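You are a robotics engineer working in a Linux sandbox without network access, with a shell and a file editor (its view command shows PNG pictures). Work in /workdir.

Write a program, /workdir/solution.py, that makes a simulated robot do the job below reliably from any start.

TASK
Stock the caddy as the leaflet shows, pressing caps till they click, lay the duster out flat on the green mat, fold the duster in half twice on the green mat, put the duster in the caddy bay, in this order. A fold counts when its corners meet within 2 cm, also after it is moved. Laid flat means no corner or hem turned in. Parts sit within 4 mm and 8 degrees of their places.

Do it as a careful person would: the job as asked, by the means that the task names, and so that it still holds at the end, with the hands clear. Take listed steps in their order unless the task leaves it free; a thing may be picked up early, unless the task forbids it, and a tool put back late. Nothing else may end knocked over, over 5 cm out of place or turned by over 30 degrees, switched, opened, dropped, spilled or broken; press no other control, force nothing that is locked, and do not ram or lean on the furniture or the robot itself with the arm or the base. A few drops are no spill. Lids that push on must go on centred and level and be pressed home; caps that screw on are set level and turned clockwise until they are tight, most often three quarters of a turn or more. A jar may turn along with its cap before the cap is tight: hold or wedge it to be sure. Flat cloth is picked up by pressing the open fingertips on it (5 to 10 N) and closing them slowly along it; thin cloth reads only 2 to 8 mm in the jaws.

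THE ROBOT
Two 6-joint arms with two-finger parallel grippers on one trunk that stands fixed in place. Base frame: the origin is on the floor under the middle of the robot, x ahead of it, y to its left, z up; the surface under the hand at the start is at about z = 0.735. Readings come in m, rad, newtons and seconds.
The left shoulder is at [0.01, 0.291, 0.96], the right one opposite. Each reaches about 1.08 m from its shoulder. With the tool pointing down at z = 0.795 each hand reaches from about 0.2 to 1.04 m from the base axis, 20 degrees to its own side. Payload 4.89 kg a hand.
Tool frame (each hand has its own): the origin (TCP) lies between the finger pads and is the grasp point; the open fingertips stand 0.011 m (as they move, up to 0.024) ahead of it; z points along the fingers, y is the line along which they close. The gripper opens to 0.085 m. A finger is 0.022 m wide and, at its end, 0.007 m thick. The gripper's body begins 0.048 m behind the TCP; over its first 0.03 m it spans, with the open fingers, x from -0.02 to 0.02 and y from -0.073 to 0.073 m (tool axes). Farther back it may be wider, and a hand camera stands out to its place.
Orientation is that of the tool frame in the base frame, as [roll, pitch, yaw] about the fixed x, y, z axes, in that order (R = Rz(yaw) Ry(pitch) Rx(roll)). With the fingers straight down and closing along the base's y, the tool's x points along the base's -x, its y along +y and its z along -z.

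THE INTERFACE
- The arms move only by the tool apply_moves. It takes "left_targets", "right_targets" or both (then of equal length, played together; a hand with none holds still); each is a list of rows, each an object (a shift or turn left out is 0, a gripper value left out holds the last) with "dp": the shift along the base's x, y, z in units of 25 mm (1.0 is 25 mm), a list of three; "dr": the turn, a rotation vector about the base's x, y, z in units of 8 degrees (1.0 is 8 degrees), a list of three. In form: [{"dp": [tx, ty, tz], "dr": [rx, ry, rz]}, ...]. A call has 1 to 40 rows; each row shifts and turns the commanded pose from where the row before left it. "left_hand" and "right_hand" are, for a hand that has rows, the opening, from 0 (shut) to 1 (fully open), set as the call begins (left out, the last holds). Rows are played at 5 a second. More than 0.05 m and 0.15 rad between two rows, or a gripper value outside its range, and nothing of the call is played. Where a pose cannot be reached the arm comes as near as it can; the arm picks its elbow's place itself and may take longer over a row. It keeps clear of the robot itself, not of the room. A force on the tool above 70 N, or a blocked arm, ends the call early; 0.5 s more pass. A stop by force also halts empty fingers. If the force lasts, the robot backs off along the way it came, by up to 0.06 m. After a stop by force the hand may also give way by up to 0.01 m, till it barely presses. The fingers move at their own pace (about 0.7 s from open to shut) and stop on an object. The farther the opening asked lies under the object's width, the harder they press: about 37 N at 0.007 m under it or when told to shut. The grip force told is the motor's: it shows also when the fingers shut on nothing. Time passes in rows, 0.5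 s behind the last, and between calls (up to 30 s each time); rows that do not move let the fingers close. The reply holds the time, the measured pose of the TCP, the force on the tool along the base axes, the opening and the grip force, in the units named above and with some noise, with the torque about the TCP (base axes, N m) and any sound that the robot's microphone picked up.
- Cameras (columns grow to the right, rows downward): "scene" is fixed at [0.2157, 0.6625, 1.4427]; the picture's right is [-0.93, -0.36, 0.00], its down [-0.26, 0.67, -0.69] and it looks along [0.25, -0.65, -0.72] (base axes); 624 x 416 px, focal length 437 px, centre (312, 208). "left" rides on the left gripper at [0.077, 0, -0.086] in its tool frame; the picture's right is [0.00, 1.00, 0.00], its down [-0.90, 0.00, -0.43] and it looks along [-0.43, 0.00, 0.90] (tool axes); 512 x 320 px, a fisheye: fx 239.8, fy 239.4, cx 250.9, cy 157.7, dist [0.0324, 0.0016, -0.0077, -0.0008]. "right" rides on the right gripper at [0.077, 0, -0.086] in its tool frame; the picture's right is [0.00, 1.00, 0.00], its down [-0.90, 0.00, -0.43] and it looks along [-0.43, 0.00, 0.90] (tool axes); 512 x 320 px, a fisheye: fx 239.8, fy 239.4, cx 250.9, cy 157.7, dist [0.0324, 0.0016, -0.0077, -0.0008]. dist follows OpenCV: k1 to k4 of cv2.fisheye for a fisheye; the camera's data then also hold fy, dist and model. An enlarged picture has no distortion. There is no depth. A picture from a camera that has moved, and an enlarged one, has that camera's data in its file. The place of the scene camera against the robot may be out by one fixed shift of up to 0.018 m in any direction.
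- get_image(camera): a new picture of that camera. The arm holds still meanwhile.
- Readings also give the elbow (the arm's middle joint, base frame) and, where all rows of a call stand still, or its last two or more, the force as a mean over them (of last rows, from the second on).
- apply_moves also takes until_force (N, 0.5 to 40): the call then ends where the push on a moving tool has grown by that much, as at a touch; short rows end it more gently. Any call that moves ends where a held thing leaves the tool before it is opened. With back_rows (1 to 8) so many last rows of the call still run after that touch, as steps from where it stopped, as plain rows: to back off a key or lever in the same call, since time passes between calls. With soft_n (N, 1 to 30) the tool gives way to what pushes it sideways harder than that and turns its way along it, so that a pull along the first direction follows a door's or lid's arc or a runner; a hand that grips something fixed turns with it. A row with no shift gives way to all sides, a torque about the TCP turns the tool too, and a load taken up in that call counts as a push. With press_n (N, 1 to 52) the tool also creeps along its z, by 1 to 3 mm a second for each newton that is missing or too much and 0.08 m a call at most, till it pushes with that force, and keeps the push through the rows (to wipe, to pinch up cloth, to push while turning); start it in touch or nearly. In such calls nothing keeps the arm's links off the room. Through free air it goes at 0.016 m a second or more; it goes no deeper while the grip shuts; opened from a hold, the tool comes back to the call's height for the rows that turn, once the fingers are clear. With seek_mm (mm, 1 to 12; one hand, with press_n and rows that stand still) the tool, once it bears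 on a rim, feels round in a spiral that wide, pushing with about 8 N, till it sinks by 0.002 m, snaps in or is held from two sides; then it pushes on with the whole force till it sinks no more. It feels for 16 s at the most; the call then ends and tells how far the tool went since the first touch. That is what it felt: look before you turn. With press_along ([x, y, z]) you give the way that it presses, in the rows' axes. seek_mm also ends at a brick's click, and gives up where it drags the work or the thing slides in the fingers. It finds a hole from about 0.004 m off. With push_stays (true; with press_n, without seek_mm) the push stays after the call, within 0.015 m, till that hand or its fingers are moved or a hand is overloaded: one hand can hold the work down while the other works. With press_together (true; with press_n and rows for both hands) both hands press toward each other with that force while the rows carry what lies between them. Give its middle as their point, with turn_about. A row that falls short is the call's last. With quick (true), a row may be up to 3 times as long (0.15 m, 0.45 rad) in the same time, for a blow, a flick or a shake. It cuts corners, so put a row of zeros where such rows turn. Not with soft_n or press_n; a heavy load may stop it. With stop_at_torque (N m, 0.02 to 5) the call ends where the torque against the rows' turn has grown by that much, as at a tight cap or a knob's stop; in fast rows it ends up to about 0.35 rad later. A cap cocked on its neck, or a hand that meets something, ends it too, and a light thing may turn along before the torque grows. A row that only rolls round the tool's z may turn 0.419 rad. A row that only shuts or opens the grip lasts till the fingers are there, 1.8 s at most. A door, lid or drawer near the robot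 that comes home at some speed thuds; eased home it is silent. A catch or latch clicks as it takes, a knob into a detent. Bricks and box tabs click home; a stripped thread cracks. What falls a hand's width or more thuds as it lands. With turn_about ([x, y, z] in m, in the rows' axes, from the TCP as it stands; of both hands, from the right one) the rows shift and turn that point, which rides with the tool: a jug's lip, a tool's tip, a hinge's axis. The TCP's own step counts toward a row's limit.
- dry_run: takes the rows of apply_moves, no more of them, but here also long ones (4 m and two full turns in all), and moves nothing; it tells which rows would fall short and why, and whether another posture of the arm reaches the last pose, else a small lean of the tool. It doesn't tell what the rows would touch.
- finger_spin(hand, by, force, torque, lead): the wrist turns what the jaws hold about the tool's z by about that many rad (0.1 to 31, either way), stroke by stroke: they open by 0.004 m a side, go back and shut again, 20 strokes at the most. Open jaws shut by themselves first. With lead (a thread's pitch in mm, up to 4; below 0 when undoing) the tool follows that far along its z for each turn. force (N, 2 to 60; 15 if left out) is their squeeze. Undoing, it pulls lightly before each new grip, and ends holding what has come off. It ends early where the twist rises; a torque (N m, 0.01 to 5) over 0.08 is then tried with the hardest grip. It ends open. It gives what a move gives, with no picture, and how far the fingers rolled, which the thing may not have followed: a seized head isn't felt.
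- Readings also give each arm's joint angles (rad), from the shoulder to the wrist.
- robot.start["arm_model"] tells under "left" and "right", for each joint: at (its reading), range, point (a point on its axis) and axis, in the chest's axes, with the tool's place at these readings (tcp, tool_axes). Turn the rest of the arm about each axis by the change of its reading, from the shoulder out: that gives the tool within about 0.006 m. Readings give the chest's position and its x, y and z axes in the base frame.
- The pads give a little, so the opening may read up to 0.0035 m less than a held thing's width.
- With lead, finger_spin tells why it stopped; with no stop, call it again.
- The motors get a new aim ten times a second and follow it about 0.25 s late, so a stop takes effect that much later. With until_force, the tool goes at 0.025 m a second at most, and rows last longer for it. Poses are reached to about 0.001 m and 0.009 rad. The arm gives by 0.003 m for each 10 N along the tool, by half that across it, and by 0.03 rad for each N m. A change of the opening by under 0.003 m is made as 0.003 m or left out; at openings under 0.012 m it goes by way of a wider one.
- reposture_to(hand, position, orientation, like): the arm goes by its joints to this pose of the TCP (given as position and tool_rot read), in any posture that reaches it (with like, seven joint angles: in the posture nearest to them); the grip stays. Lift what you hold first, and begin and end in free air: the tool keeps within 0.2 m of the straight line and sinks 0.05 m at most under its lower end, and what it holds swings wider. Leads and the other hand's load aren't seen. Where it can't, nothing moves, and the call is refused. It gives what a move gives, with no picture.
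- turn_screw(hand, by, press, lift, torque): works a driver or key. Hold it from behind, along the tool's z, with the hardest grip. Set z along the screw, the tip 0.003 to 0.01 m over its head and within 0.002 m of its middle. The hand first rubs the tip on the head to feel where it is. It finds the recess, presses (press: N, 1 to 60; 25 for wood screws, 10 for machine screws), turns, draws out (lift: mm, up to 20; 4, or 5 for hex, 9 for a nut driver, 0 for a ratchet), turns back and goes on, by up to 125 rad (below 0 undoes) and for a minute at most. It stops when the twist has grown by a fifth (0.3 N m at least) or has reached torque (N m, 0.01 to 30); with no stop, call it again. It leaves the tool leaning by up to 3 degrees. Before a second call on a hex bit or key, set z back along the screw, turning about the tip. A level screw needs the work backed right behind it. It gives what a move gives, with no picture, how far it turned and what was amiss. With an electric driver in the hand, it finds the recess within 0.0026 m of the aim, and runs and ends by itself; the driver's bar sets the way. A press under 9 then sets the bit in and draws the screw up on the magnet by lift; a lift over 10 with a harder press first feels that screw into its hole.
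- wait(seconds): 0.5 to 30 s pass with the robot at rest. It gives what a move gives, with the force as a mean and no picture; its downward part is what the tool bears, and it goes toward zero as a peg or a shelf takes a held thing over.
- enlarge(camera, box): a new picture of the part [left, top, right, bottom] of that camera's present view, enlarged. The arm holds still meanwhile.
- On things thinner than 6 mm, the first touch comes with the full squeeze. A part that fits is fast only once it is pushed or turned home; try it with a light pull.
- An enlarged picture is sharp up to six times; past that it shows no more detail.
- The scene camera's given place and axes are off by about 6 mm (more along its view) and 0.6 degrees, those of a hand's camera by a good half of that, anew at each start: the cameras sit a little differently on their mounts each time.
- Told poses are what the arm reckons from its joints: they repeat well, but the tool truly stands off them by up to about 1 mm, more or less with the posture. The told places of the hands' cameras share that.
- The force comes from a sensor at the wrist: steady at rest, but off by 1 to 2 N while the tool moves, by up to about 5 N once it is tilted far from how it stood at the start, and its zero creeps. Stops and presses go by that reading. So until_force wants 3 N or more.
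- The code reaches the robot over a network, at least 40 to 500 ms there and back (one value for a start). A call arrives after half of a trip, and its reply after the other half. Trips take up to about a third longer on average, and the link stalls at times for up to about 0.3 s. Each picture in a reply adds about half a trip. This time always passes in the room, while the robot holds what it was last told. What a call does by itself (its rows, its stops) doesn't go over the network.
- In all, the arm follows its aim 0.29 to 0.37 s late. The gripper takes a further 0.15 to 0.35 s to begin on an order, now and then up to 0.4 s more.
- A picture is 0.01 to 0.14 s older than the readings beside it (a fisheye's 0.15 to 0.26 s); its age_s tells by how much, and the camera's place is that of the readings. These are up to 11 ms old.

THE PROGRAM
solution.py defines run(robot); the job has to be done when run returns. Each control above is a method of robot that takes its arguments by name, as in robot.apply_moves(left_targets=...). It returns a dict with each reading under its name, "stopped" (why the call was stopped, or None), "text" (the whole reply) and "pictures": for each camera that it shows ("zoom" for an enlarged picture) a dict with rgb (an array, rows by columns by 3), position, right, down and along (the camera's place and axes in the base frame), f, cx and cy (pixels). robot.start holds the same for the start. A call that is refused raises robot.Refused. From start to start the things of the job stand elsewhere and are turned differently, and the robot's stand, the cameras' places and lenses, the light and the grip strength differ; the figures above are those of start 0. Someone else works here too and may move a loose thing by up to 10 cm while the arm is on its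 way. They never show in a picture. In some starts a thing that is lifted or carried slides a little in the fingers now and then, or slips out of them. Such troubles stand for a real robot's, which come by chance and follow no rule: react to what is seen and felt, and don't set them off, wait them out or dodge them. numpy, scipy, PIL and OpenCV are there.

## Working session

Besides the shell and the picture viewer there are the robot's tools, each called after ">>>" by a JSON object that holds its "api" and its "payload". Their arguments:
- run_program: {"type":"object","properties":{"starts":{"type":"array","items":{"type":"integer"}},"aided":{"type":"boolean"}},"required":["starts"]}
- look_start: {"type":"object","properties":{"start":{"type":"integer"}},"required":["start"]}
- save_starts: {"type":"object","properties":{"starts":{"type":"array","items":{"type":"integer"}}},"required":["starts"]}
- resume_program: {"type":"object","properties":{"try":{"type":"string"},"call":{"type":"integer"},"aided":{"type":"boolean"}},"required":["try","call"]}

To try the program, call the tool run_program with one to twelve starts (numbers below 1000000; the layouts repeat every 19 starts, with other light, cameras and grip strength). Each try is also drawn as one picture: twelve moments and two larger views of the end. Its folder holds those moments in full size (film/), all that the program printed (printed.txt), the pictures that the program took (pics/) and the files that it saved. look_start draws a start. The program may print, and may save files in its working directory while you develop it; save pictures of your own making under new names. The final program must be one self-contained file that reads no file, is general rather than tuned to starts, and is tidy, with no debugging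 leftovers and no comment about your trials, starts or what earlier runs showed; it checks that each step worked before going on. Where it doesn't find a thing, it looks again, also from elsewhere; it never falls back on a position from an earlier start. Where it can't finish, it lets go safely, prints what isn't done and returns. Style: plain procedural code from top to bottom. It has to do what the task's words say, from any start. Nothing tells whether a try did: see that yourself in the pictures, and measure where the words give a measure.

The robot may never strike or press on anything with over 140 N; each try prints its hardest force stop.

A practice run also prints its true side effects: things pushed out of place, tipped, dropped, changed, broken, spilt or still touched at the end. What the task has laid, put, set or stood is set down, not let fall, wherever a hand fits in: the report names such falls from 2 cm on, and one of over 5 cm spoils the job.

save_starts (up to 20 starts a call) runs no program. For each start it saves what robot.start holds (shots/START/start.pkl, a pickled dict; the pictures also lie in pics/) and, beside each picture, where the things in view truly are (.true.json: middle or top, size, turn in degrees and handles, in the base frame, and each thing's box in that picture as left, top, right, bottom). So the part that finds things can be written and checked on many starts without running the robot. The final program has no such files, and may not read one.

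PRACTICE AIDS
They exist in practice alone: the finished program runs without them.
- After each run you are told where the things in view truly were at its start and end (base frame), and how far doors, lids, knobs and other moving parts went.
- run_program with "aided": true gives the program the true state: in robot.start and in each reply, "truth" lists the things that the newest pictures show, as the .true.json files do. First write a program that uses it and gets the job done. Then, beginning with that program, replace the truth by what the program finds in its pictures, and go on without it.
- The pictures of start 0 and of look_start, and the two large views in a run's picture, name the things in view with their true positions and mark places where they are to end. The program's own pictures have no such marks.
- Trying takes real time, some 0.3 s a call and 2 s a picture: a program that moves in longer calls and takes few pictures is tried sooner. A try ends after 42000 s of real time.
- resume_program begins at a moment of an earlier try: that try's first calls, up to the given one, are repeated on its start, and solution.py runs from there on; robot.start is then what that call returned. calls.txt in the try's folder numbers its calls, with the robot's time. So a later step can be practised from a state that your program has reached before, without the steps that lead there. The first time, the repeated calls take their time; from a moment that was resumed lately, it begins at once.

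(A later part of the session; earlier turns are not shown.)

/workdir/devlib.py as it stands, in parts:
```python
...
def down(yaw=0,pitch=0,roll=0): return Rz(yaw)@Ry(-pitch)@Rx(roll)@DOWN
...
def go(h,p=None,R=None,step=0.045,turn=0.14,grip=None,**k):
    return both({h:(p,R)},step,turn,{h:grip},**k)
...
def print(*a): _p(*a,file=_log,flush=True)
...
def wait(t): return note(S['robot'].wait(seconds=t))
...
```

View /workdir/v/a.png

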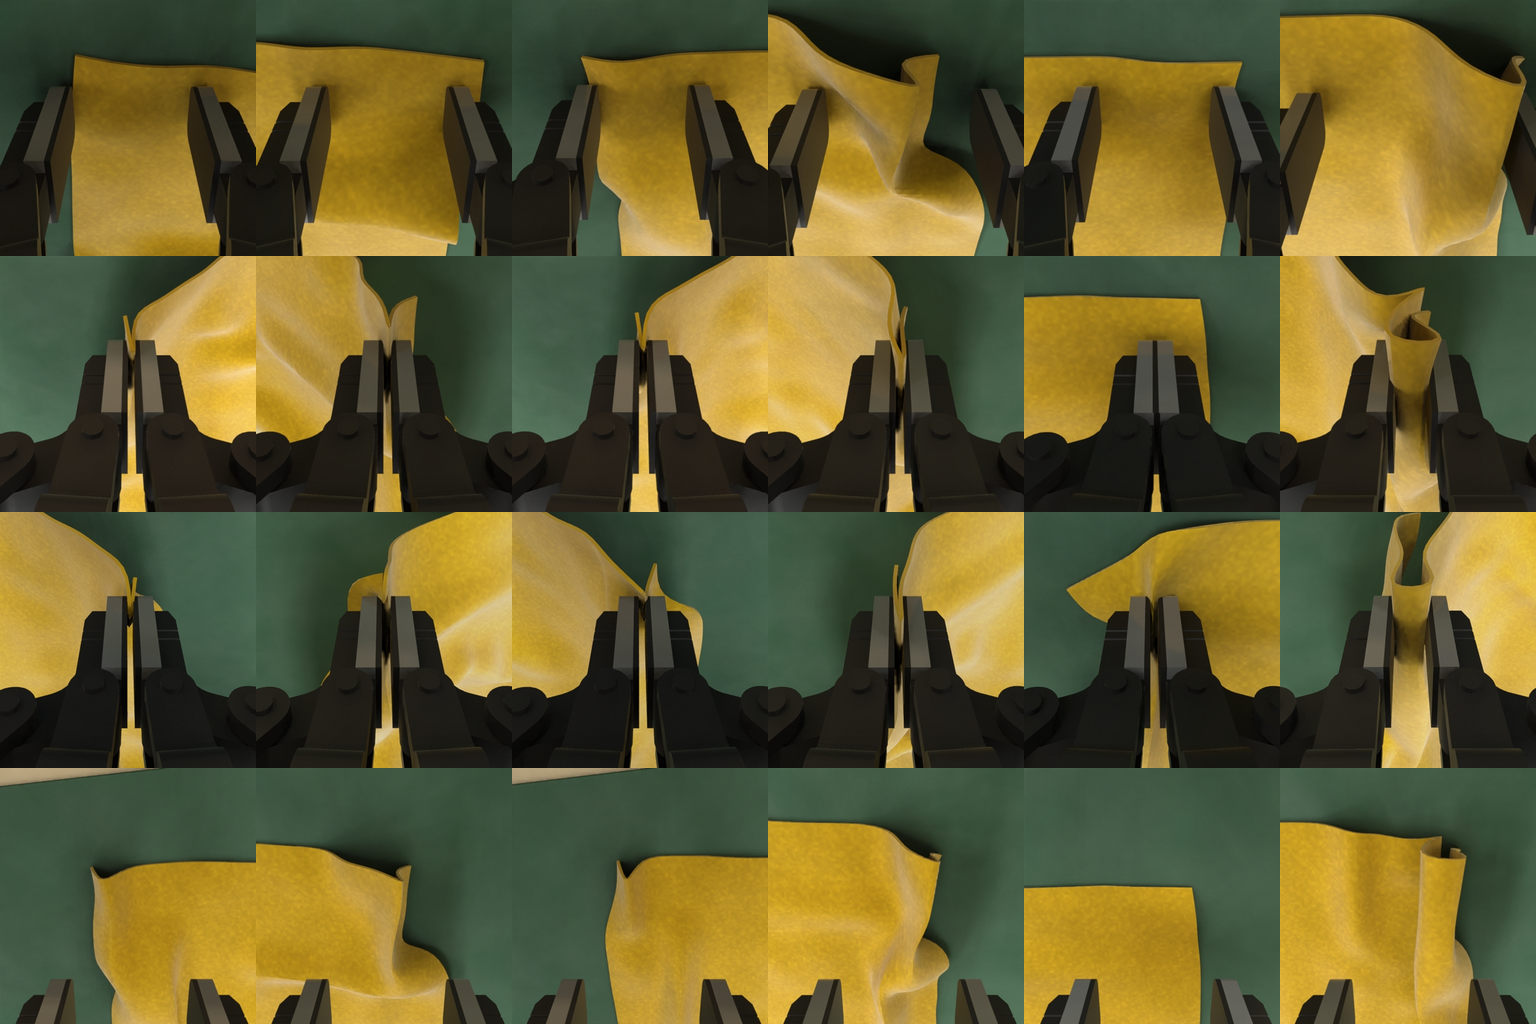

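```bash
cd /workdir
mkdir -p src; cat > src/p1_base.py <<'E'
"""Stock the cleaning caddy, spread the duster, fold it twice and put it in the caddy bay.

A hand's pose is six numbers: the TCP (x, y, z), the yaw of the tool, and its lean, a level
vector that points where the fingers point and is as long as their angle from straight down.
"""
import cv2
import numpy as np
from scipy import ndimage
from scipy.optimize import least_squares
from scipy.spatial.transform import Rotation

TABLE = 0.735
OPEN = 0.085
UP = np.array([0.0, 0.0, 1.0])
SIDE = {"left": 1, "right": -1}
OTHER = {"left": "right", "right": "left"}
DOWN = np.diag([-1.0, 1.0, -1.0])
LENS = np.array([0.077, 0.0, -0.086])
LENS_AXES = np.array([[0.0, -0.903, -0.43], [1.0, 0.0, 0.0], [0.0, -0.43, 0.903]])

bot = {}


# ---------------------------------------------------------------- geometry

def heading(angle):
    return np.array([np.cos(angle), np.sin(angle), 0.0])


def bearing(vector):
    return np.arctan2(vector[1], vector[0])


def spin(angle):
    return Rotation.from_rotvec([0.0, 0.0, angle]).as_matrix()


def wrap(angle, period=2 * np.pi):
    return (angle + period / 2) % period - period / 2


def length(vector):
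    return np.linalg.norm(vector, axis=-1)


def unit(vector):
    return vector / (length(vector)[..., None] + 1e-12)


def at_height(point, z):
    return np.array([point[0], point[1], z])


def pose(point, yaw=0.0, lean=0.0, toward=None):
    """The fingers lean toward the bearing given, or else away from the hand's camera."""
    way = heading(yaw if toward is None else toward)
    return np.array([*point, yaw, lean * way[0], lean * way[1]])


def shifted(start, shift):
    return start + np.array([*shift, 0.0, 0.0, 0.0])


def tool_axes(where):
    return Rotation.from_rotvec([where[5], -where[4], 0.0]).as_matrix() @ spin(where[3]) @ DOWN


# ---------------------------------------------------------------- readings and moves

def here(hand):
    now = bot["now"]
    axes = Rotation.from_euler("xyz", now[hand + "_tool_rot"]).as_matrix()
    lean = unit(axes[:2, 2]) * np.arccos(np.clip(-axes[2, 2], -1, 1))
    twist = Rotation.from_rotvec([lean[1], -lean[0], 0.0]).as_matrix().T @ axes @ DOWN
    joints = now[hand + "_joint angles"]
    wound = SIDE[hand] * (joints[6] - joints[0])
    return np.array([*now[hand + "_position"], wound + wrap(bearing(twist[:, 0]) - wound), *lean])


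def gap(hand):
    return bot["now"][hand + "_gripper_width"]


def force(hand):
    return np.array(bot["now"][hand + "_force"])


def easy_yaw(hand, point):
    """The yaw at which the wrist stands in the middle of its range."""
    reach = np.array([point[0] - 0.06, point[1] - 0.42 * SIDE[hand]])
    return bearing(reach) + SIDE[hand] * np.arcsin(min(1.0, 0.13 / length(reach)))


def rows_through(start, path):
    rows = []
    for before, after in zip([start, *path], path):
        turn = Rotation.from_matrix(tool_axes(after) @ tool_axes(before).T).as_rotvec()
        rows.append({"dp": ((after[:3] - before[:3]) / 0.025).tolist(),
                     "dr": (turn / np.radians(8)).tolist()})
    return rows


def play(paths, jaws=None, **options):
    """Run the hands through lists of poses; returns why they were stopped, or None."""
    rows = {hand: rows_through(here(hand), path) for hand, path in paths.items()}
    for hand, opening in (jaws or {}).items():
        options[hand + "_hand"] = float(np.clip(opening / OPEN, 0, 1))
    count = len(next(iter(rows.values())))
    calls = -(-count // 40)
    for k in range(calls):
        part = slice(k * count // calls, (k + 1) * count // calls)
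        targets = {hand + "_targets": rows[hand][part] for hand in rows}
        bot["now"] = bot["robot"].apply_moves(**targets, **options)
        stopped = bot["now"]["stopped"]
        if stopped and ("passed its limit" in stopped or "blocked" in stopped):
            raise RuntimeError("an arm ran into something")
        if stopped:
            return stopped
    return None


def line(starts, goals, step=0.045, turn=0.13, ease=0.0):
    """Straight paths of equal length; ease, up to 1, softens their start and end."""
    need = max(max(length(goals[h][:3] - starts[h][:3]) / step,
                   (abs(goals[h][3] - starts[h][3]) + length(goals[h][4:] - starts[h][4:])) / turn)
               for h in goals)
    count = max(1, int(np.ceil(need * (1 + ease))))
    share = np.arange(1, count + 1) / count
    share = share - ease * np.sin(2 * np.pi * share) / (2 * np.pi)
    return {h: [starts[h] + s * (goals[h] - starts[h]) for s in share] for h in goals}


def route(stops, **pace):
    """One path through several sets of goals."""
    starts = {hand: here(hand) for hand in stops[0]}
    paths = {hand: [] for hand in starts}
    for goals in stops:
        for hand, part in line(starts, goals, **pace).items():
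            paths[hand] += part
        starts = goals
    return paths


def move(*stops, jaws=None, **pace):
    """Go through the goals; False if something left the fingers on the way."""
    if play(route(stops, **pace), jaws):
        return False
    for hand, goal in stops[-1].items():
        if length(here(hand)[:3] - goal[:3]) > 0.015:
            raise RuntimeError(f"the {hand} hand can't get to where it is needed")
    return True


def reachable(*stops):
    paths = route(stops, step=0.25, turn=0.6)
    targets = {hand + "_targets": rows_through(here(hand), paths[hand]) for hand in paths}
    return "every row is in reach" in bot["robot"].dry_run(**targets)["text"]


def stay(hands, rows=2, jaws=None, **options):
    return play({hand: [here(hand)] * rows for hand in hands}, jaws, **options)


def set_jaws(jaws):
    stay(list(jaws), 2, jaws)


def feel(goals, newtons, step=0.005):
    """Creep toward the goals; True if something was met on the way."""
    return play(route([goals], step=step), until_force=newtons) is not None


def parked(hand):
    return pose([0.46, 0.50 * SIDE[hand] + 0.08, 1.10])


def park(*hands):
    """Rise clear of everything on the table, then go aside."""
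    lifted = {hand: here(hand) for hand in hands}
    for where in lifted.values():
        where[2] = max(where[2], 0.95)
    move(lifted, {hand: parked(hand) for hand in hands})


# ---------------------------------------------------------------- cameras

def corrected(picture, mount):
    """The picture with its camera shifted and turned by mount, in the camera's own axes."""
    told = np.array([picture["right"], picture["down"], picture["along"]]).T
    return dict(picture, origin=picture["position"] + told @ mount[:3],
                axes=told @ Rotation.from_rotvec(mount[3:]).as_matrix())


def project(view, points):
    x, y, z = np.moveaxis((points - view["origin"]) @ view["axes"], -1, 0)
    if view.get("model") != "fisheye":
        z = np.maximum(z, 1e-4)
        return np.stack([view["cx"] + view["f"] * x / z, view["cy"] + view["f"] * y / z], -1)
    off = np.hypot(x, y) + 1e-12
    angle = np.arctan2(off, z)
    scale = angle * np.polyval([*view["dist"][::-1], 1.0], angle ** 2) / off
    return np.stack([view["cx"] + view["f"] * x * scale, view["cy"] + view["fy"] * y * scale], -1)


def prepared(hand, picture):
    view = corrected(picture, bot["mount"][hand])
    view["colour"] = picture["rgb"].astype(np.float32) * bot["balance"][hand]
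    return view


def look(hand):
    return prepared(hand, bot["robot"].get_image(camera=hand)["pictures"][hand])


def look_closely(hand, point, size):
    """An enlarged picture of a field of that size round the point."""
    where = here(hand)
    axes = tool_axes(where)
    lens = dict(bot["lens"][hand], origin=where[:3] + axes @ LENS, axes=axes @ LENS_AXES)
    half = min(158.0, lens["f"] * np.arctan(size / 2 / length(point - lens["origin"])))
    u, v = np.clip(project(lens, point), half, np.array([512, 320]) - half)
    box = [float(edge) for edge in (u - half, v - half, u + half, v + half)]
    return prepared(hand, bot["robot"].enlarge(camera=hand, box=box)["pictures"]["zoom"])


def sample(image, pixels):
    pixels = pixels.astype(np.float32)
    return cv2.remap(image, pixels[..., 0], pixels[..., 1], cv2.INTER_LINEAR)


def plan_view(view, centre, half, z, cell=0.001):
    """The picture laid out on a level plane: its colours, and the place of each cell."""
    steps = np.arange(half, -half, -cell)
    x, y = np.meshgrid(centre[0] + steps, centre[1] + steps, indexing="ij")
    places = np.stack([x, y, np.full_like(x, z)], -1)
    return sample(view["colour"], project(view, places)), places


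def tint(colour):
    """Hue in degrees, saturation from 0 to 1, and brightness."""
    soft = cv2.GaussianBlur(colour, (3, 3), 0)
    return np.moveaxis(cv2.cvtColor(soft, cv2.COLOR_RGB2HSV), -1, 0)


def paint(colour, name):
    (hue_from, hue_to), least_saturation = PAINTS[name]
    hue, saturation, brightness = tint(colour)
    return ((hue - hue_from) % 360 < (hue_to - hue_from) % 360) & (saturation > least_saturation) & (brightness > 25)


def largest(mask):
    labels, count = ndimage.label(mask)
    if count == 0:
        return mask
    return labels == 1 + np.argmax(np.bincount(labels.ravel())[1:])


PAINTS = {"duster": ((38, 64), 0.58), "mat": ((100, 175), 0.18), "caddy": ((195, 245), 0.25)}
E
cat > src/p3_cloth.py <<'E'
# ---------------------------------------------------------------- seeing the duster

CLOTH = 0.296
MAT_TOP = 0.737


def view_from_above(hand, centre, size=0.52):
    goal = pose([centre[0] + 0.04, centre[1], 1.20], lean=-0.15)
    lifted = {h: shifted(here(h), UP * max(0.0, 0.90 - here(h)[2])) for h in SIDE}
    move(lifted, {hand: goal, OTHER[hand]: parked(OTHER[hand])}, jaws={hand: OPEN})
    return look_closely(hand, at_height(centre, MAT_TOP), size)


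def duster_outline(view, centre, half=0.32, z=MAT_TOP + 0.002):
    """The duster's outline on a level plane, anticlockwise with a point every millimetre."""
    colour, places = plan_view(view, centre, half, z)
    mask = ndimage.binary_fill_holes(largest(ndimage.binary_opening(paint(colour, "duster"), iterations=2)))
    log_picture("plan", colour)
    if mask.sum() < 4000:
        return None
    cells = max(cv2.findContours(mask.astype(np.uint8), cv2.RETR_EXTERNAL, cv2.CHAIN_APPROX_NONE)[0], key=len)[:, 0]
    rim = ndimage.gaussian_filter1d(places[cells[:, 1], cells[:, 0], :2], 1.2, axis=0, mode="wrap")
    if area(rim) < 0:
        rim = rim[::-1]
    rim = np.vstack([rim, rim[:1]])
    run = np.concatenate([[0.0], np.cumsum(length(np.diff(rim, axis=0)))])
    marks = np.arange(0.0, run[-1], 0.001)
    return np.stack([np.interp(marks, run, rim[:, 0]), np.interp(marks, run, rim[:, 1])], -1)


def cross(a, b):
    return a[..., 0] * b[..., 1] - a[..., 1] * b[..., 0]


def area(rim):
    return cross(rim, np.roll(rim, -1, axis=0)).sum() / 2


def outline_corners(rim, arm=30):
    """Where the outline turns outward sharply: the indices, and the turns in degrees."""
    behind, ahead = rim - np.roll(rim, arm, axis=0), np.roll(rim, -arm, axis=0) - rim
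    turn = np.degrees(np.arctan2(cross(behind, ahead), (behind * ahead).sum(-1)))
    peaks = np.flatnonzero((turn > 45) & (turn == ndimage.maximum_filter1d(turn, 2 * arm, mode="wrap")))
    return peaks, turn[peaks]


def stretch_of(rim, first, last):
    return rim[np.arange(first, first + (last - first) % len(rim) + 1) % len(rim)]


def bulge(points):
    return np.abs(cross(unit(points[-1] - points[0]), points - points[0])).max()


def clean_edges(rim):
    """Whole straight edges that end in two square corners, the best first, each as (start, end)."""
    peaks, _ = outline_corners(rim)
    found = []
    for first in peaks:
        for last in peaks[peaks != first]:
            edge = stretch_of(rim, first, last)
            span = length(edge[-1] - edge[0])
            if not 0.255 < span < 0.315 or len(edge) > 345 or bulge(edge) > 0.022:
                continue
            along = unit(edge[-1] - edge[0])
            before, after = rim[first] - rim[first - 50], rim[(last + 50) % len(rim)] - rim[last]
            skew = max(abs(unit(before) @ along), abs(unit(after) @ along))
            if skew < 0.42:
                found.append((skew + 10 * bulge(edge) + 8 * abs(span - CLOTH), first, last))
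    return [(rim[first], rim[last]) for _, first, last in sorted(found)]


def four_corners(rim):
    """The outline's points nearest the corners of the rectangle round it, anticlockwise."""
    box = cv2.boxPoints(cv2.minAreaRect((rim * 1000).astype(np.float32))) / 1000.0
    if area(box) < 0:
        box = box[::-1]
    outward = unit(unit(box - np.roll(box, 1, axis=0)) + unit(box - np.roll(box, -1, axis=0)))
    return np.argmax(rim @ outward.T, axis=0)


def lies_flat(rim):
    marks = four_corners(rim)
    edges = [stretch_of(rim, a, b) for a, b in zip(marks, np.roll(marks, -1))]
    spans = [length(edge[-1] - edge[0]) for edge in edges]
    log("flat?", round(area(rim) / CLOTH ** 2, 3), np.round(spans, 3), np.round([bulge(e) for e in edges], 3))
    return (area(rim) > 0.94 * CLOTH ** 2 and min(spans) > CLOTH - 0.018
            and max(bulge(edge) for edge in edges) < 0.014)


# ---------------------------------------------------------------- pinching, hanging and laying

def holds_cloth(hand):
    return 0.0006 < gap(hand) < 0.02


def pinch(goals, opening=0.04):
    """Press the open fingertips on the cloth at these poses and close them along it."""
    hands = list(goals)
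    over = {h: shifted(goals[h], UP * (0.88 - goals[h][2])) for h in hands}
    move(over, goals, jaws={h: opening for h in hands})
    for hand in hands:
        feel({hand: shifted(here(hand), UP * (0.752 - here(hand)[2]))}, 4)
    for _ in range(5):
        stay(hands, 4, press_n=7)
        log("press", [force(h)[2] for h in hands])
        if min(force(h)[2] for h in hands) > 4:
            stay(hands, 3, {h: 0.0 for h in hands}, press_n=7)
            break
    log("pinched", [gap(h) for h in hands], [round(here(h)[2], 4) for h in hands])
    return all(holds_cloth(h) for h in hands)


def let_go(hands, opening=0.04):
    set_jaws({h: opening for h in hands})
    move({h: shifted(here(h), UP * 0.08) for h in hands}, step=0.025)


def hanging_pose(hand, yaw=None):
    point = [0.52, 0.15 * SIDE[hand], 1.37]
    return pose(point, easy_yaw(hand, point) if yaw is None else yaw)


def approach_bearing(hand):
    return -SIDE[hand] * np.radians(75)


def watching_pose(hand):
    way = approach_bearing(hand)
    return pose(hanging_pose(OTHER[hand])[:3] - 0.25 * heading(way) - 0.27 * UP, way, np.radians(65))


def hanging_shape(holder):
    """Turn the hanging duster before the other hand's camera and carve its shape out of the outlines.

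    The points are given from the holder's TCP, as they would lie at a yaw of nought."""
    watcher = OTHER[holder]
    across, below = np.arange(-0.15, 0.151, 0.004), np.arange(-0.44, -0.12, 0.004)
    points = np.stack(np.meshgrid(across, across, below), -1).reshape(-1, 3)
    first = here(holder)[3]
    sense = 1 if first < hanging_pose(holder)[3] else -1
    for k in range(4):
        if not move({holder: hanging_pose(holder, first + sense * k * np.pi / 4)}, ease=0.7):
            return points[:0]
        stay([holder], 3)
        top = here(holder)
        view = look_closely(watcher, top[:3] - 0.28 * UP, 0.38)
        mask = largest(ndimage.binary_opening(paint(view["colour"], "duster"), iterations=2))
        grown = ndimage.binary_dilation(mask, iterations=4).astype(np.uint8)
        u, v = np.round(project(view, top[:3] + points @ spin(top[3]).T)).astype(int).T
        points = points[grown[np.clip(v, 0, grown.shape[0] - 1), np.clip(u, 0, grown.shape[1] - 1)] > 0]
    return points


def yaw_to_offer(holder, point):
    """The holder's yaw at which that point of the hanging duster faces the other hand."""
    easy = hanging_pose(holder)[3]
    return easy + wrap(approach_bearing(OTHER[holder]) + np.pi - bearing(point) - easy)


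def take_in_air(holder, point, yaw):
    """The other hand closes on a point of the hanging duster."""
    taker = OTHER[holder]
    way = approach_bearing(taker)
    target = pose(hanging_pose(holder)[:3] + spin(yaw) @ point, way, np.radians(84))
    move({holder: hanging_pose(holder, yaw), taker: shifted(target, -0.09 * heading(way))}, ease=0.7)
    stay([holder], 4)
    move({taker: target}, step=0.02)
    log_truth("before air grasp", taker)
    set_jaws({taker: 0.0})
    log("air grasp", taker, gap(taker))
    if holds_cloth(taker):
        return True
    set_jaws({taker: OPEN})
    move({taker: shifted(target, -0.09 * heading(way))}, {taker: watching_pose(taker)})
    return False


def hand_over(holder):
    """The other hand, which holds the lowest tip, rises with it, and the holder lets go."""
    taker = OTHER[holder]
    way, back = approach_bearing(taker), approach_bearing(holder)
    top = hanging_pose(holder)
    middle = at_height(top, 0.0) - 0.14 * heading(way)
    kept = move({taker: pose(middle + 1.22 * UP, way, 1.0), holder: pose(top[:3], back, 0.15)},
                {taker: pose(middle + 1.33 * UP, way, 0.45), holder: pose(at_height(top, 1.24), back, 0.6)},
                step=0.035)
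    set_jaws({holder: OPEN})
    away = shifted(here(holder), -0.05 * heading(back))
    return kept and move({taker: hanging_pose(taker, way), holder: away},
                         {taker: hanging_pose(taker, way), holder: watching_pose(holder)}, step=0.035, ease=0.5)


def stretch():
    """Draw the hands apart until the edge between them is just taut."""
    left, right = here("left"), here("right")
    way = unit(left[:3] - right[:3])
    feel({"left": shifted(left, way * (0.40 - length(left[:3] - right[:3])))}, 4)
    span = length(here("left")[:3] - here("right")[:3]) - 0.006
    log("span", round(span, 3), force("left"), force("right"), gap("left"), gap("right"))
    return span


def pair_poses(mat, along, across, z, span, twists, tip=0.0):
    """Both hands side by side over the mat, leaning in toward each other and, by tip, back."""
    axes = spin(mat["yaw"])
    poses = {}
    for hand, side in SIDE.items():
        point = at_height(mat["centre"], z) + axes @ [along, across + side * span / 2, 0.0]
        lean = axes @ [-tip, -side * 0.42, 0.0]
        poses[hand] = np.array([*point, mat["yaw"] + twists[hand], *lean[:2]])
    return poses


def lay_out(mat, span, twists, across=0.0):
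    """Both hands hold the duster up: pull it taut and draw it out over the mat from near to far."""
    if not move(pair_poses(mat, -0.16, across, 1.13, span, twists), step=0.035, ease=0.5):
        return
    span = stretch()
    log_truth("stretched", "left")
    if holds_cloth("left") and holds_cloth("right"):
        move(pair_poses(mat, -0.19, across, 1.09, span, twists), step=0.02)
        stay(list(SIDE), 3)
    move(pair_poses(mat, -0.19, across, 1.05, span, twists),
         pair_poses(mat, 0.125, across, 0.778, span, twists, 0.42), step=0.02)


def take_two_points(holder, mat):
    """From a hold anywhere on the duster to a hold on one corner and on the hem near the next."""
    for _ in range(7):
        shape = hanging_shape(holder)
        if len(shape) < 200 or not holds_cloth(holder):
            return
        depth = -shape[:, 2].min()
        log("hangs", holder, round(depth, 3))
        log_truth("shape", holder)
        if holder == "left" and depth > 0.34:
            lobes = shape[(length(shape) > 0.22) & (length(shape) < 0.34)]
            turns = np.abs([yaw_to_offer(holder, p) - hanging_pose(holder)[3] for p in lobes])
            merit = length(lobes[:, :2]) - 0.4 * length(lobes) - (turns > 2.3)
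            lobe = lobes[merit > merit.max() - 0.004].mean(0)
            log("lobe", np.round(lobe, 3), round(length(lobe), 3))
            yaw = yaw_to_offer(holder, lobe)
            if take_in_air(holder, lobe - 0.006 * heading(bearing(lobe)) + 0.016 * UP, yaw):
                twists = {"left": yaw + np.pi / 2 - approach_bearing("right"), "right": np.pi / 2}
                span = length(here("left")[:3] - here("right")[:3]) - 0.01
                level = pair_poses(mat, -0.08, -0.04, 1.22, span, twists)
                level["right"][4:] *= 2
                if move(level, step=0.035, ease=0.5):
                    lay_out(mat, span, twists, 0.02)
                return
        else:
            tip = shape[shape[:, 2] < -depth + 0.012].mean(0)
            log("tip", np.round(tip, 3))
            yaw = np.clip(yaw_to_offer(holder, tip), *(hanging_pose(holder)[3] + np.array([-2.3, 2.3])))
            if length(tip[:2]) < 0.025:
                yaw = here(holder)[3]
            if take_in_air(holder, at_height(tip, -depth + 0.018), yaw):
                if not hand_over(holder):
                    return
                holder = OTHER[holder]


def pick_up_heap(rim, attempt):
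    """Pinch the duster in its thickest part and hang it up; returns the hand that has it."""
    corner = rim.min(0) - 0.01
    mask = np.zeros((700, 700), np.uint8)
    cv2.fillPoly(mask, [np.round((rim - corner) * 1000).astype(np.int32)], 1)
    inside = cv2.distanceTransform(mask, cv2.DIST_L2, 5)
    spot = corner + np.array(np.unravel_index(inside.argmax(), inside.shape))[::-1] / 1000
    hand = "right" if spot[1] < 0.08 else "left"
    goal = pose([*spot, 0.80], 0.7 * attempt % 1.5 - 0.3)
    move({OTHER[hand]: watching_pose(OTHER[hand]), hand: shifted(goal, 0.15 * UP)}, jaws={OTHER[hand]: OPEN})
    if pinch({hand: goal}, 0.035):
        top = hanging_pose(hand, approach_bearing(hand))
        risen = pose([0.5 * (spot[0] + top[0]), 0.5 * (spot[1] + top[1]), 1.22], top[3] / 2)
        if move({hand: shifted(here(hand), 0.2 * UP)}, {hand: risen}, {hand: top}, step=0.035) and holds_cloth(hand):
            return hand
    return None


def corner_grips(start, end):
    """Poses for pinching both corners of an edge, which runs anticlockwise round the duster."""
    along = at_height(unit(end - start), 0.0)
    inward = spin(np.pi / 2) @ along
    spots = [at_height(start, 0.772) + 0.017 * along + 0.018 * inward,
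             at_height(end, 0.772) - 0.017 * along + 0.018 * inward]
    right, left = sorted(spots, key=lambda spot: spot[1])
    way = bearing(left - right)
    return {"left": pose(left, way - np.pi, 0.14), "right": pose(right, way, 0.2)}


def spread_duster(mat, heap):
    """Lay the duster flat on the mat; returns its outline."""
    rim = heap
    twists = {"left": -np.pi / 2, "right": np.pi / 2}
    for attempt in range(10):
        grips = [corner_grips(*edge) for edge in clean_edges(rim)]
        grips = [g for g in grips if abs(g["right"][3] - np.pi / 2) < 1.2]
        grips = [g for g in grips if reachable({h: shifted(g[h], 0.12 * UP) for h in g}, g)]
        log("spread", attempt, "edges", len(clean_edges(rim)), "grips", len(grips))
        if grips:
            if pinch(grips[0]):
                span = length(grips[0]["left"][:3] - grips[0]["right"][:3])
                middle = spin(-mat["yaw"]) @ ((grips[0]["left"][:3] + grips[0]["right"][:3]) / 2 - mat["centre"])
                if move({h: shifted(here(h), 0.06 * UP) for h in SIDE},
                        pair_poses(mat, middle[0] / 2, 0.0, 1.10, span, twists), step=0.03):
                    lay_out(mat, span, twists)
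        else:
            holder = pick_up_heap(rim, attempt)
            if holder:
                take_two_points(holder, mat)
        log_truth("before release", "left")
        let_go(list(SIDE))
        rim = duster_outline(view_from_above("left", mat["centre"]), mat["centre"])
        log_truth("laid", None)
        if rim is None:
            raise RuntimeError("the duster is lost")
        if lies_flat(rim):
            return rim
        if attempt >= bot.get("most", 99):
            break
    raise RuntimeError("the duster does not lie flat")
E
cat > src/dev_head.py <<'E'
import os, time, pickle, traceback
_log = open("log.txt", "a"); _t0 = time.time(); _n = [0]
def log(*a): print(f"[{bot['now']['t']:.0f} w{time.time()-_t0:.0f} c{_n[0]}]", *a, file=_log, flush=True)
def log_picture(name, colour): cv2.imwrite(f"{name}_{_n[0]:03d}.png", np.clip(colour, 0, 255).astype(np.uint8)[..., ::-1])
TRUTH = {}
def log_truth(tag, hand):
    if not TRUTH: return
    if hand: bot["robot"].get_image(camera="scene")
    d = TRUTH.get("duster")
    if d:
        k = np.array(d["own_corners"])
        log(" T", tag, d["lies_open"], d["top_z"], np.round((k - (here(hand)[:3] if hand else 0)) * 1000).astype(int).tolist())
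def startno(): return int(os.getcwd().split("start")[-1].split("_")[0])
class Spy:
    def __init__(s, r):
        s.r = r; s.start = r.start; s.Refused = r.Refused; s.seen(r.start)
    def seen(s, got):
        for t in got.get("truth") or []: TRUTH[t["name"]] = t
    def __getattr__(s, name):
        def call(**k):
            got = getattr(s.r, name)(**k); _n[0] += 1; s.seen(got)
            if got.get("stopped") and "as was asked" not in got["stopped"]: log("STOP", got["stopped"][:260])
            if name == "dry_run":
                if "every row" not in got["text"]: log("DRY", got["text"][:140])
            elif name not in ("enlarge", "get_image"):
                for l in got["text"].split("\n"):
                    if not l.startswith(("t:", "left_", "right_", "chest", "stopped", "left joints allow", "right joints allow", "stops so far")): log("TXT", l[:220])
            return got
        return call
def begin(robot):
    robot = Spy(robot)
    lens = {h: robot.start["pictures"].get(h) or robot.get_image(camera=h)["pictures"][h] for h in SIDE}
    bot.update(robot=robot, now=robot.start if "left_position" in robot.start else robot.r.wait(seconds=0.5), lens=lens,
               mount={h: np.zeros(6) for h in SIDE}, balance={h: np.ones(3, np.float32) for h in SIDE})
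    return robot
E
cat > build.py <<'E'
import sys,os,re
parts=[f for f in ('p1_base','p2_parts','p3_cloth','p4_run') if os.path.exists(f'src/{f}.py')]
s='\n\n'.join(open(f'src/{f}.py').read() for f in parts)
if sys.argv[1]=='final':
    s=''.join(l for l in s.splitlines(True) if not re.match(r'\s*log(_\w+)?\(',l))
else:
    s+='\n\n'+open('src/dev_head.py').read()+'\n'+open(sys.argv[2]).read()
compile(s,'solution.py','exec'); open('solution.py','w').write(s)
E
cat > src/m_spread.py <<'E'
def run(robot):
    robot = begin(robot); robot.get_image(camera="scene")
    m = TRUTH["green mat"]; mat = {"centre": np.array(m["top"]), "yaw": np.radians(m["yaw"] + 90)}
    c = np.array(TRUTH["duster"]["centre"]); bot["most"] = 2
    try:
        move({"left": parked("left"), "right": pose([c[0] - 0.03, c[1], 1.0])})
        heap = duster_outline(look_closely("right", c, 0.3), c, 0.2, 0.755)
        spread_duster(mat, heap); log("FLAT")
    except Exception:
        log(traceback.format_exc()[-400:])
E
python3 build.py dev src/m_spread.py
```

```text
(no output)
```

>>> {"api": "run_program", "payload": {"starts": [0,1,18,6,19,37], "aided": true}}

```text
start 0: the program ran to its end; ended at 315 s after 161 calls; force stops 0; side effects: none; picture: runs/011_start0/film.png
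truly, at the start (base frame, m): cleaning caddy middle [0.417, -0.156, 0.748], turned -88.0 degrees; cleaner bottle middle [0.706, -0.31, 0.779], turned -120.0 degrees; swab tube middle [0.391, -0.35, 0.77], turned -94.0 degrees; dusting brush middle [0.513, -0.306, 0.775], turned -5.0 degrees; air blower middle [0.398, -0.481, 0.787], turned 50.0 degrees; bottle cap middle [0.591, -0.359, 0.747], turned 0.0 degrees; tube cap middle [0.521, -0.357, 0.745], turned -156.0 degrees; brush cap middle [0.323, -0.324, 0.749], turned 140.0 degrees; duster middle [0.694, -0.178, 0.755], its own corners [[0.612, -0.231, 0.739], [0.607, -0.146, 0.741], [0.744, -0.201, 0.755], [0.746, -0.27, 0.736]], 21% lying open; green mat top [0.458, 0.171, 0.737], turned -86.0 degrees; caddy bay top [0.393, -0.156, 0.741], turned -88.0 degrees; radio housing middle [0.563, -0.574, 0.795], turned -86.0 degrees; short antenna middle [0.628, -0.499, 0.784], turned 94.0 degrees; channel knob middle [0.46, -0.531, 0.745], turned 94.0 degrees; antenna holder middle [0.628, -0.499, 0.747], turned -86.0 degrees; volume knob middle [0.435, -0.612, 0.743], turned 94.0 degrees
truly, at the end (base frame, m): cleaning caddy middle [0.417, -0.156, 0.748], turned -88.0 degrees; cleaner bottle middle [0.706, -0.31, 0.779], turned -120.0 degrees; swab tube middle [0.391, -0.35, 0.77], turned -94.0 degrees; dusting brush middle [0.513, -0.306, 0.775], turned -5.0 degrees; air blower middle [0.398, -0.481, 0.787], turned 50.0 degrees; bottle cap middle [0.591, -0.359, 0.747], turned 0.0 degrees; tube cap middle [0.521, -0.357, 0.745], turned -156.0 degrees; brush cap middle [0.323, -0.324, 0.749], turned 140.0 degrees; duster middle [0.523, 0.128, 0.752], its own corners [[0.56, 0.179, 0.738], [0.506, 0.014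, 0.738], [0.445, 0.154, 0.746], [0.493, 0.12, 0.738]], 24% lying open; green mat top [0.458, 0.171, 0.737], turned -86.0 degrees; caddy bay top [0.393, -0.156, 0.741], turned -88.0 degrees
truly, parts that move: spares carton right top flap turns from 90 (shut) to 0 (open) degrees: -0 at the start, -0 to -0 on the way, -0 at the end; spares carton right wall turns from 90 (shut) to 0 (open) degrees: 2 at the start, 2 to 2 on the way, 2 at the end; spares carton back top flap turns from 90 (shut) to 0 (open) degrees: 0 at the start, 0 to 0 on the way, 0 at the end

start 1: the program ran to its end; ended at 307 s after 162 calls; force stops 0; side effects: none; picture: runs/011_start1/film.png
truly, at the start (base frame, m): cleaning caddy middle [0.565, -0.132, 0.748], turned -87.0 degrees; cleaner bottle middle [0.499, -0.41, 0.779], turned -176.0 degrees; swab tube middle [0.617, -0.461, 0.77], turned 43.0 degrees; dusting brush middle [0.84, -0.267, 0.775], turned -11.0 degrees; air blower middle [0.647, -0.348, 0.787], turned -141.0 degrees; bottle cap middle [0.498, -0.324, 0.747], turned 63.0 degrees; tube cap middle [0.708, -0.272, 0.745], turned 56.0 degrees; brush cap middle [0.674, -0.422, 0.749], turned -103.0 degrees; duster middle [0.831, -0.123, 0.755], its own corners [[0.77, -0.166, 0.736], [0.747, -0.094, 0.756], [0.919, -0.096, 0.736], [0.895, -0.179, 0.743]], 23% lying open; green mat top [0.624, 0.196, 0.737], turned -87.0 degrees; caddy bay top [0.541, -0.134, 0.741], turned -87.0 degrees; channel knob middle [0.615, -0.505, 0.745], turned 93.0 degrees; radio housing middle [0.717, -0.55, 0.795], turned -87.0 degrees; short antenna middle [0.784, -0.477, 0.784], turned 93.0 degrees; volume knob middle [0.589, -0.587, 0.743], turned 93.0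 degrees; leaflet middle [0.954, 0.188, 0.868], turned -86.0 degrees
truly, at the end (base frame, m): cleaning caddy middle [0.565, -0.132, 0.748], turned -87.0 degrees; cleaner bottle middle [0.499, -0.41, 0.779], turned -176.0 degrees; swab tube middle [0.617, -0.461, 0.77], turned 43.0 degrees; dusting brush middle [0.84, -0.267, 0.775], turned -11.0 degrees; air blower middle [0.647, -0.348, 0.787], turned -141.0 degrees; bottle cap middle [0.498, -0.324, 0.747], turned 63.0 degrees; tube cap middle [0.708, -0.272, 0.745], turned 56.0 degrees; brush cap middle [0.674, -0.422, 0.749], turned -103.0 degrees; duster middle [0.515, 0.146, 0.752], its own corners [[0.508, 0.146, 0.75], [0.543, 0.142, 0.741], [0.406, 0.215, 0.74], [0.501, 0.236, 0.738]], 24% lying open; green mat top [0.624, 0.196, 0.737], turned -87.0 degrees; caddy bay top [0.541, -0.134, 0.741], turned -87.0 degrees
truly, parts that move: spares carton right bottom flap turns from 90 (shut) to 0 (open) degrees: -0 at the start, -0 to -0 on the way, -0 at the end; spares carton back bottom flap turns from 90 (shut) to 0 (open) degrees: 0 at the start, 0 to 0 on the way, 0 at the end; spares carton right wall turns from 90 (shut) to 0 (open) degrees: 2 at the start, 2 to 2 on the way, 2 at the end

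start 18: the program ran to its end; ended at 564 s after 246 calls; force stops 0; side effects: none; picture: runs/011_start18/film.png
truly, at the start (base frame, m): cleaning caddy middle [0.57, -0.133, 0.748], turned -93.0 degrees; cleaner bottle middle [0.715, -0.275, 0.779], turned 90.0 degrees; swab tube middle [0.502, -0.428, 0.77], turned -87.0 degrees; dusting brush middle [0.557, -0.375, 0.775], turned 169.0 degrees; air blower middle [0.439, -0.301, 0.787], turned 75.0 degrees; bottle cap middle [0.619, -0.276, 0.747], turned -73.0 degrees; tube cap middle [0.701, -0.411, 0.745], turned -121.0 degrees; brush cap middle [0.628, -0.396, 0.749], turned 127.0 degrees; duster middle [0.822, -0.19, 0.757], its own corners [[0.784, -0.228, 0.736], [0.737, -0.176, 0.743], [0.84, -0.208, 0.796], [0.877, -0.29, 0.736]], 20% lying open; green mat top [0.653, 0.189, 0.737], turned -93.0 degrees; caddy bay top [0.545, -0.132, 0.741], turned -93.0 degrees; radio housing middle [0.672, -0.563, 0.795], turned -93.0 degrees; short antenna middle [0.745, -0.496, 0.784], turned 87.0 degrees; channel knob middle [0.575, -0.508, 0.745], turned 87.0 degrees; volume knob middle [0.541, -0.587, 0.743], turned 87.0 degrees; antenna holder middle [0.745, -0.496, 0.747], turned -93.0 degrees
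truly, at the end (base frame, m): cleaning caddy middle [0.57, -0.133, 0.748], turned -93.0 degrees; cleaner bottle middle [0.715, -0.275, 0.779], turned 90.0 degrees; swab tube middle [0.502, -0.428, 0.77], turned -87.0 degrees; dusting brush middle [0.557, -0.375, 0.775], turned 169.0 degrees; air blower middle [0.439, -0.301, 0.787], turned 75.0 degrees; bottle cap middle [0.619, -0.276, 0.747], turned -73.0 degrees; tube cap middle [0.701, -0.411, 0.745], turned -121.0 degrees; brush cap middle [0.628, -0.396, 0.749], turned 127.0 degrees; duster middle [0.662, 0.187, 0.74], its own corners [[0.749, 0.036, 0.752], [0.534, 0.047, 0.738], [0.527, 0.337, 0.742], [0.758, 0.327, 0.741]], 85% lying open; green mat top [0.653, 0.189, 0.737], turned -93.0 degrees; caddy bay top [0.545, -0.132, 0.741], turned -93.0 degrees; channel knob middle [0.575, -0.508, 0.745], turned 87.0 degrees; radio housing middle [0.672, -0.563, 0.795], turned -93.0 degrees; volume knob middle [0.541, -0.587, 0.743], turned 87.0 degrees; short antenna middle [0.745, -0.496, 0.784], turned 87.0 degrees
truly, parts that move: spares carton right bottom flap turns from 90 (shut) to 0 (open) degrees: -0 at the start, -0 to -0 on the way, -0 at the end; spares carton back bottom flap turns from 90 (shut) to 0 (open) degrees: 0 at the start, 0 to 0 on the way, 0 at the end; spares carton right top flap turns from 90 (shut) to 0 (open) degrees: -0 at the start, -0 to -0 on the way, -0 at the end; spares carton right wall turns from 90 (shut) to 0 (open) degrees: 2 at the start, 2 to 2 on the way, 2 at the end; spares carton back top flap turns from 90 (shut) to 0 (open) degrees: 0 at the start, 0 to 0 on the way, 0 at the end

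start 6: the program ran to its end; ended at 326 s after 160 calls; force stops 0; side effects: none; picture: runs/011_start6/film.png
truly, at the start (base frame, m): cleaning caddy middle [0.45, 0.02, 0.749], turned 1.0 degrees; cleaner bottle middle [0.683, -0.187, 0.779], turned 134.0 degrees; swab tube middle [0.416, -0.159, 0.77], turned -113.0 degrees; dusting brush middle [0.42, -0.247, 0.775], turned 179.0 degrees; air blower middle [0.491, -0.188, 0.787], turned -41.0 degrees; bottle cap middle [0.605, -0.207, 0.747], turned 1.0 degrees; tube cap middle [0.619, -0.076, 0.745], turned 112.0 degrees; brush cap middle [0.729, -0.095, 0.749], turned 32.0 degrees; duster middle [0.709, 0.032, 0.755], its own corners [[0.651, -0.014, 0.736], [0.624, 0.056, 0.756], [0.795, 0.064, 0.736], [0.777, -0.02, 0.743]], 23% lying open; green mat top [0.484, 0.338, 0.737], turned -84.0 degrees; caddy bay top [0.45, -0.005, 0.742], turned 1.0 degrees; short antenna middle [0.683, -0.324, 0.784], turned 96.0 degrees; radio housing middle [0.621, -0.401, 0.795], turned -84.0 degrees; leaflet middle [0.825, 0.335, 0.868], turned -84.0 degrees; antenna holder middle [0.683, -0.324, 0.747], turned -84.0 degrees; channel knob middle [0.516, -0.363, 0.745], turned 96.0 degrees
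truly, at the end (base frame, m): cleaning caddy middle [0.45, 0.02, 0.749], turned 1.0 degrees; cleaner bottle middle [0.683, -0.187, 0.779], turned 134.0 degrees; swab tube middle [0.416, -0.159, 0.77], turned -113.0 degrees; dusting brush middle [0.42, -0.247, 0.775], turned 179.0 degrees; air blower middle [0.491, -0.188, 0.787], turned -41.0 degrees; bottle cap middle [0.605, -0.207, 0.747], turned 1.0 degrees; tube cap middle [0.619, -0.076, 0.745], turned 112.0 degrees; brush cap middle [0.729, -0.095, 0.749], turned 32.0 degrees; duster middle [0.536, 0.133, 0.759], its own corners [[0.472, 0.148, 0.738], [0.455, 0.161, 0.75], [0.517, 0.167, 0.738], [0.499, 0.146, 0.744]], 21% lying open; green mat top [0.484, 0.338, 0.737], turned -84.0 degrees; caddy bay top [0.45, -0.005, 0.742], turned 1.0 degrees

start 19: the program ran to its end; ended at 567 s after 260 calls; force stops 0; side effects: none; picture: runs/011_start19/film.png
truly, at the start (base frame, m): cleaning caddy middle [0.417, -0.156, 0.748], turned -88.0 degrees; cleaner bottle middle [0.706, -0.31, 0.779], turned -120.0 degrees; swab tube middle [0.391, -0.35, 0.77], turned -94.0 degrees; dusting brush middle [0.513, -0.306, 0.775], turned -5.0 degrees; air blower middle [0.398, -0.481, 0.787], turned 50.0 degrees; bottle cap middle [0.591, -0.359, 0.747], turned 0.0 degrees; tube cap middle [0.521, -0.357, 0.745], turned -156.0 degrees; brush cap middle [0.323, -0.324, 0.749], turned 140.0 degrees; duster middle [0.694, -0.178, 0.755], its own corners [[0.612, -0.231, 0.739], [0.607, -0.146, 0.741], [0.744, -0.201, 0.755], [0.746, -0.27, 0.736]], 21% lying open; green mat top [0.458, 0.171, 0.737], turned -86.0 degrees; caddy bay top [0.393, -0.156, 0.741], turned -88.0 degrees; leaflet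 middle [0.796, 0.153, 0.868], turned -86.0 degrees; radio housing middle [0.563, -0.574, 0.795], turned -86.0 degrees; short antenna middle [0.628, -0.499, 0.784], turned 94.0 degrees; channel knob middle [0.46, -0.531, 0.745], turned 94.0 degrees; antenna holder middle [0.628, -0.499, 0.747], turned -86.0 degrees
truly, at the end (base frame, m): cleaning caddy middle [0.417, -0.156, 0.748], turned -88.0 degrees; cleaner bottle middle [0.706, -0.31, 0.779], turned -120.0 degrees; swab tube middle [0.391, -0.35, 0.77], turned -94.0 degrees; dusting brush middle [0.513, -0.306, 0.775], turned -5.0 degrees; air blower middle [0.398, -0.481, 0.787], turned 50.0 degrees; bottle cap middle [0.591, -0.359, 0.747], turned 0.0 degrees; tube cap middle [0.521, -0.357, 0.745], turned -156.0 degrees; brush cap middle [0.323, -0.324, 0.749], turned 140.0 degrees; duster middle [0.531, 0.139, 0.751], its own corners [[0.539, 0.133, 0.738], [0.584, 0.138, 0.74], [0.465, 0.115, 0.738], [0.46, 0.131, 0.75]], 22% lying open; green mat top [0.458, 0.171, 0.737], turned -86.0 degrees; caddy bay top [0.393, -0.156, 0.741], turned -88.0 degrees
truly, parts that move: spares carton right top flap turns from 90 (shut) to 0 (open) degrees: -0 at the start, -0 to -0 on the way, -0 at the end; spares carton back top flap turns from 90 (shut) to 0 (open) degrees: 0 at the start, 0 to 0 on the way, 0 at the end; spares carton right wall turns from 90 (shut) to 0 (open) degrees: 2 at the start, 2 to 2 on the way, 2 at the end

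start 37: the program ran to its end; ended at 349 s after 183 calls; force stops 0; side effects: none; picture: runs/011_start37/film.png
truly, at the start (base frame, m): cleaning caddy middle [0.57, -0.133, 0.748], turned -93.0 degrees; cleaner bottle middle [0.715, -0.275, 0.779], turned 90.0 degrees; swab tube middle [0.502, -0.428, 0.77], turned -87.0 degrees; dusting brush middle [0.557, -0.375, 0.775], turned 169.0 degrees; air blower middle [0.439, -0.301, 0.787], turned 75.0 degrees; bottle cap middle [0.619, -0.276, 0.747], turned -73.0 degrees; tube cap middle [0.701, -0.411, 0.745], turned -121.0 degrees; brush cap middle [0.628, -0.396, 0.749], turned 127.0 degrees; duster middle [0.822, -0.19, 0.757], its own corners [[0.784, -0.228, 0.736], [0.737, -0.176, 0.743], [0.84, -0.208, 0.796], [0.877, -0.29, 0.736]], 20% lying open; green mat top [0.653, 0.189, 0.737], turned -93.0 degrees; caddy bay top [0.545, -0.132, 0.741], turned -93.0 degrees; short antenna middle [0.745, -0.496, 0.784], turned 87.0 degrees; radio housing middle [0.672, -0.563, 0.795], turned -93.0 degrees; channel knob middle [0.575, -0.508, 0.745], turned 87.0 degrees; antenna holder middle [0.745, -0.496, 0.747], turned -93.0 degrees; volume knob middle [0.541, -0.587, 0.743], turned 87.0 degrees
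truly, at the end (base frame, m): cleaning caddy middle [0.57, -0.133, 0.748], turned -93.0 degrees; cleaner bottle middle [0.715, -0.275, 0.779], turned 90.0 degrees; swab tube middle [0.502, -0.428, 0.77], turned -87.0 degrees; dusting brush middle [0.557, -0.375, 0.775], turned 169.0 degrees; air blower middle [0.439, -0.301, 0.787], turned 75.0 degrees; bottle cap middle [0.619, -0.276, 0.747], turned -73.0 degrees; tube cap middle [0.701, -0.411, 0.745], turned -121.0 degrees; brush cap middle [0.628, -0.396, 0.749], turned 127.0 degrees; duster middle [0.652, 0.188, 0.739], its own corners [[0.788, 0.331, 0.754], [0.518, 0.329, 0.738], [0.502, 0.042, 0.743], [0.78, 0.038, 0.754]], 97% lying open; green mat top [0.653, 0.189, 0.737], turned -93.0 degrees; caddy bay top [0.545, -0.132, 0.741], turned -93.0 degrees; channel knob middle [0.575, -0.508, 0.745], turned 87.0 degrees; radio housing middle [0.672, -0.563, 0.795], turned -93.0 degrees; volume knob middle [0.541, -0.587, 0.743], turned 87.0 degrees; short antenna middle [0.745, -0.496, 0.784], turned 87.0 degrees
truly, parts that move: spares carton right bottom flap turns from 90 (shut) to 0 (open) degrees: -0 at the start, -0 to -0 on the way, -0 at the end; spares carton back bottom flap turns from 90 (shut) to 0 (open) degrees: 0 at the start, 0 to 0 on the way, 0 at the end; spares carton right top flap turns from 90 (shut) to 0 (open) degrees: -0 at the start, -0 to -0 on the way, -0 at the end; spares carton right wall turns from 90 (shut) to 0 (open) degrees: 2 at the start, 2 to 2 on the way, 2 at the end; spares carton back top flap turns from 90 (shut) to 0 (open) degrees: 0 at the start, 0 to 0 on the way, 0 at the end
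```

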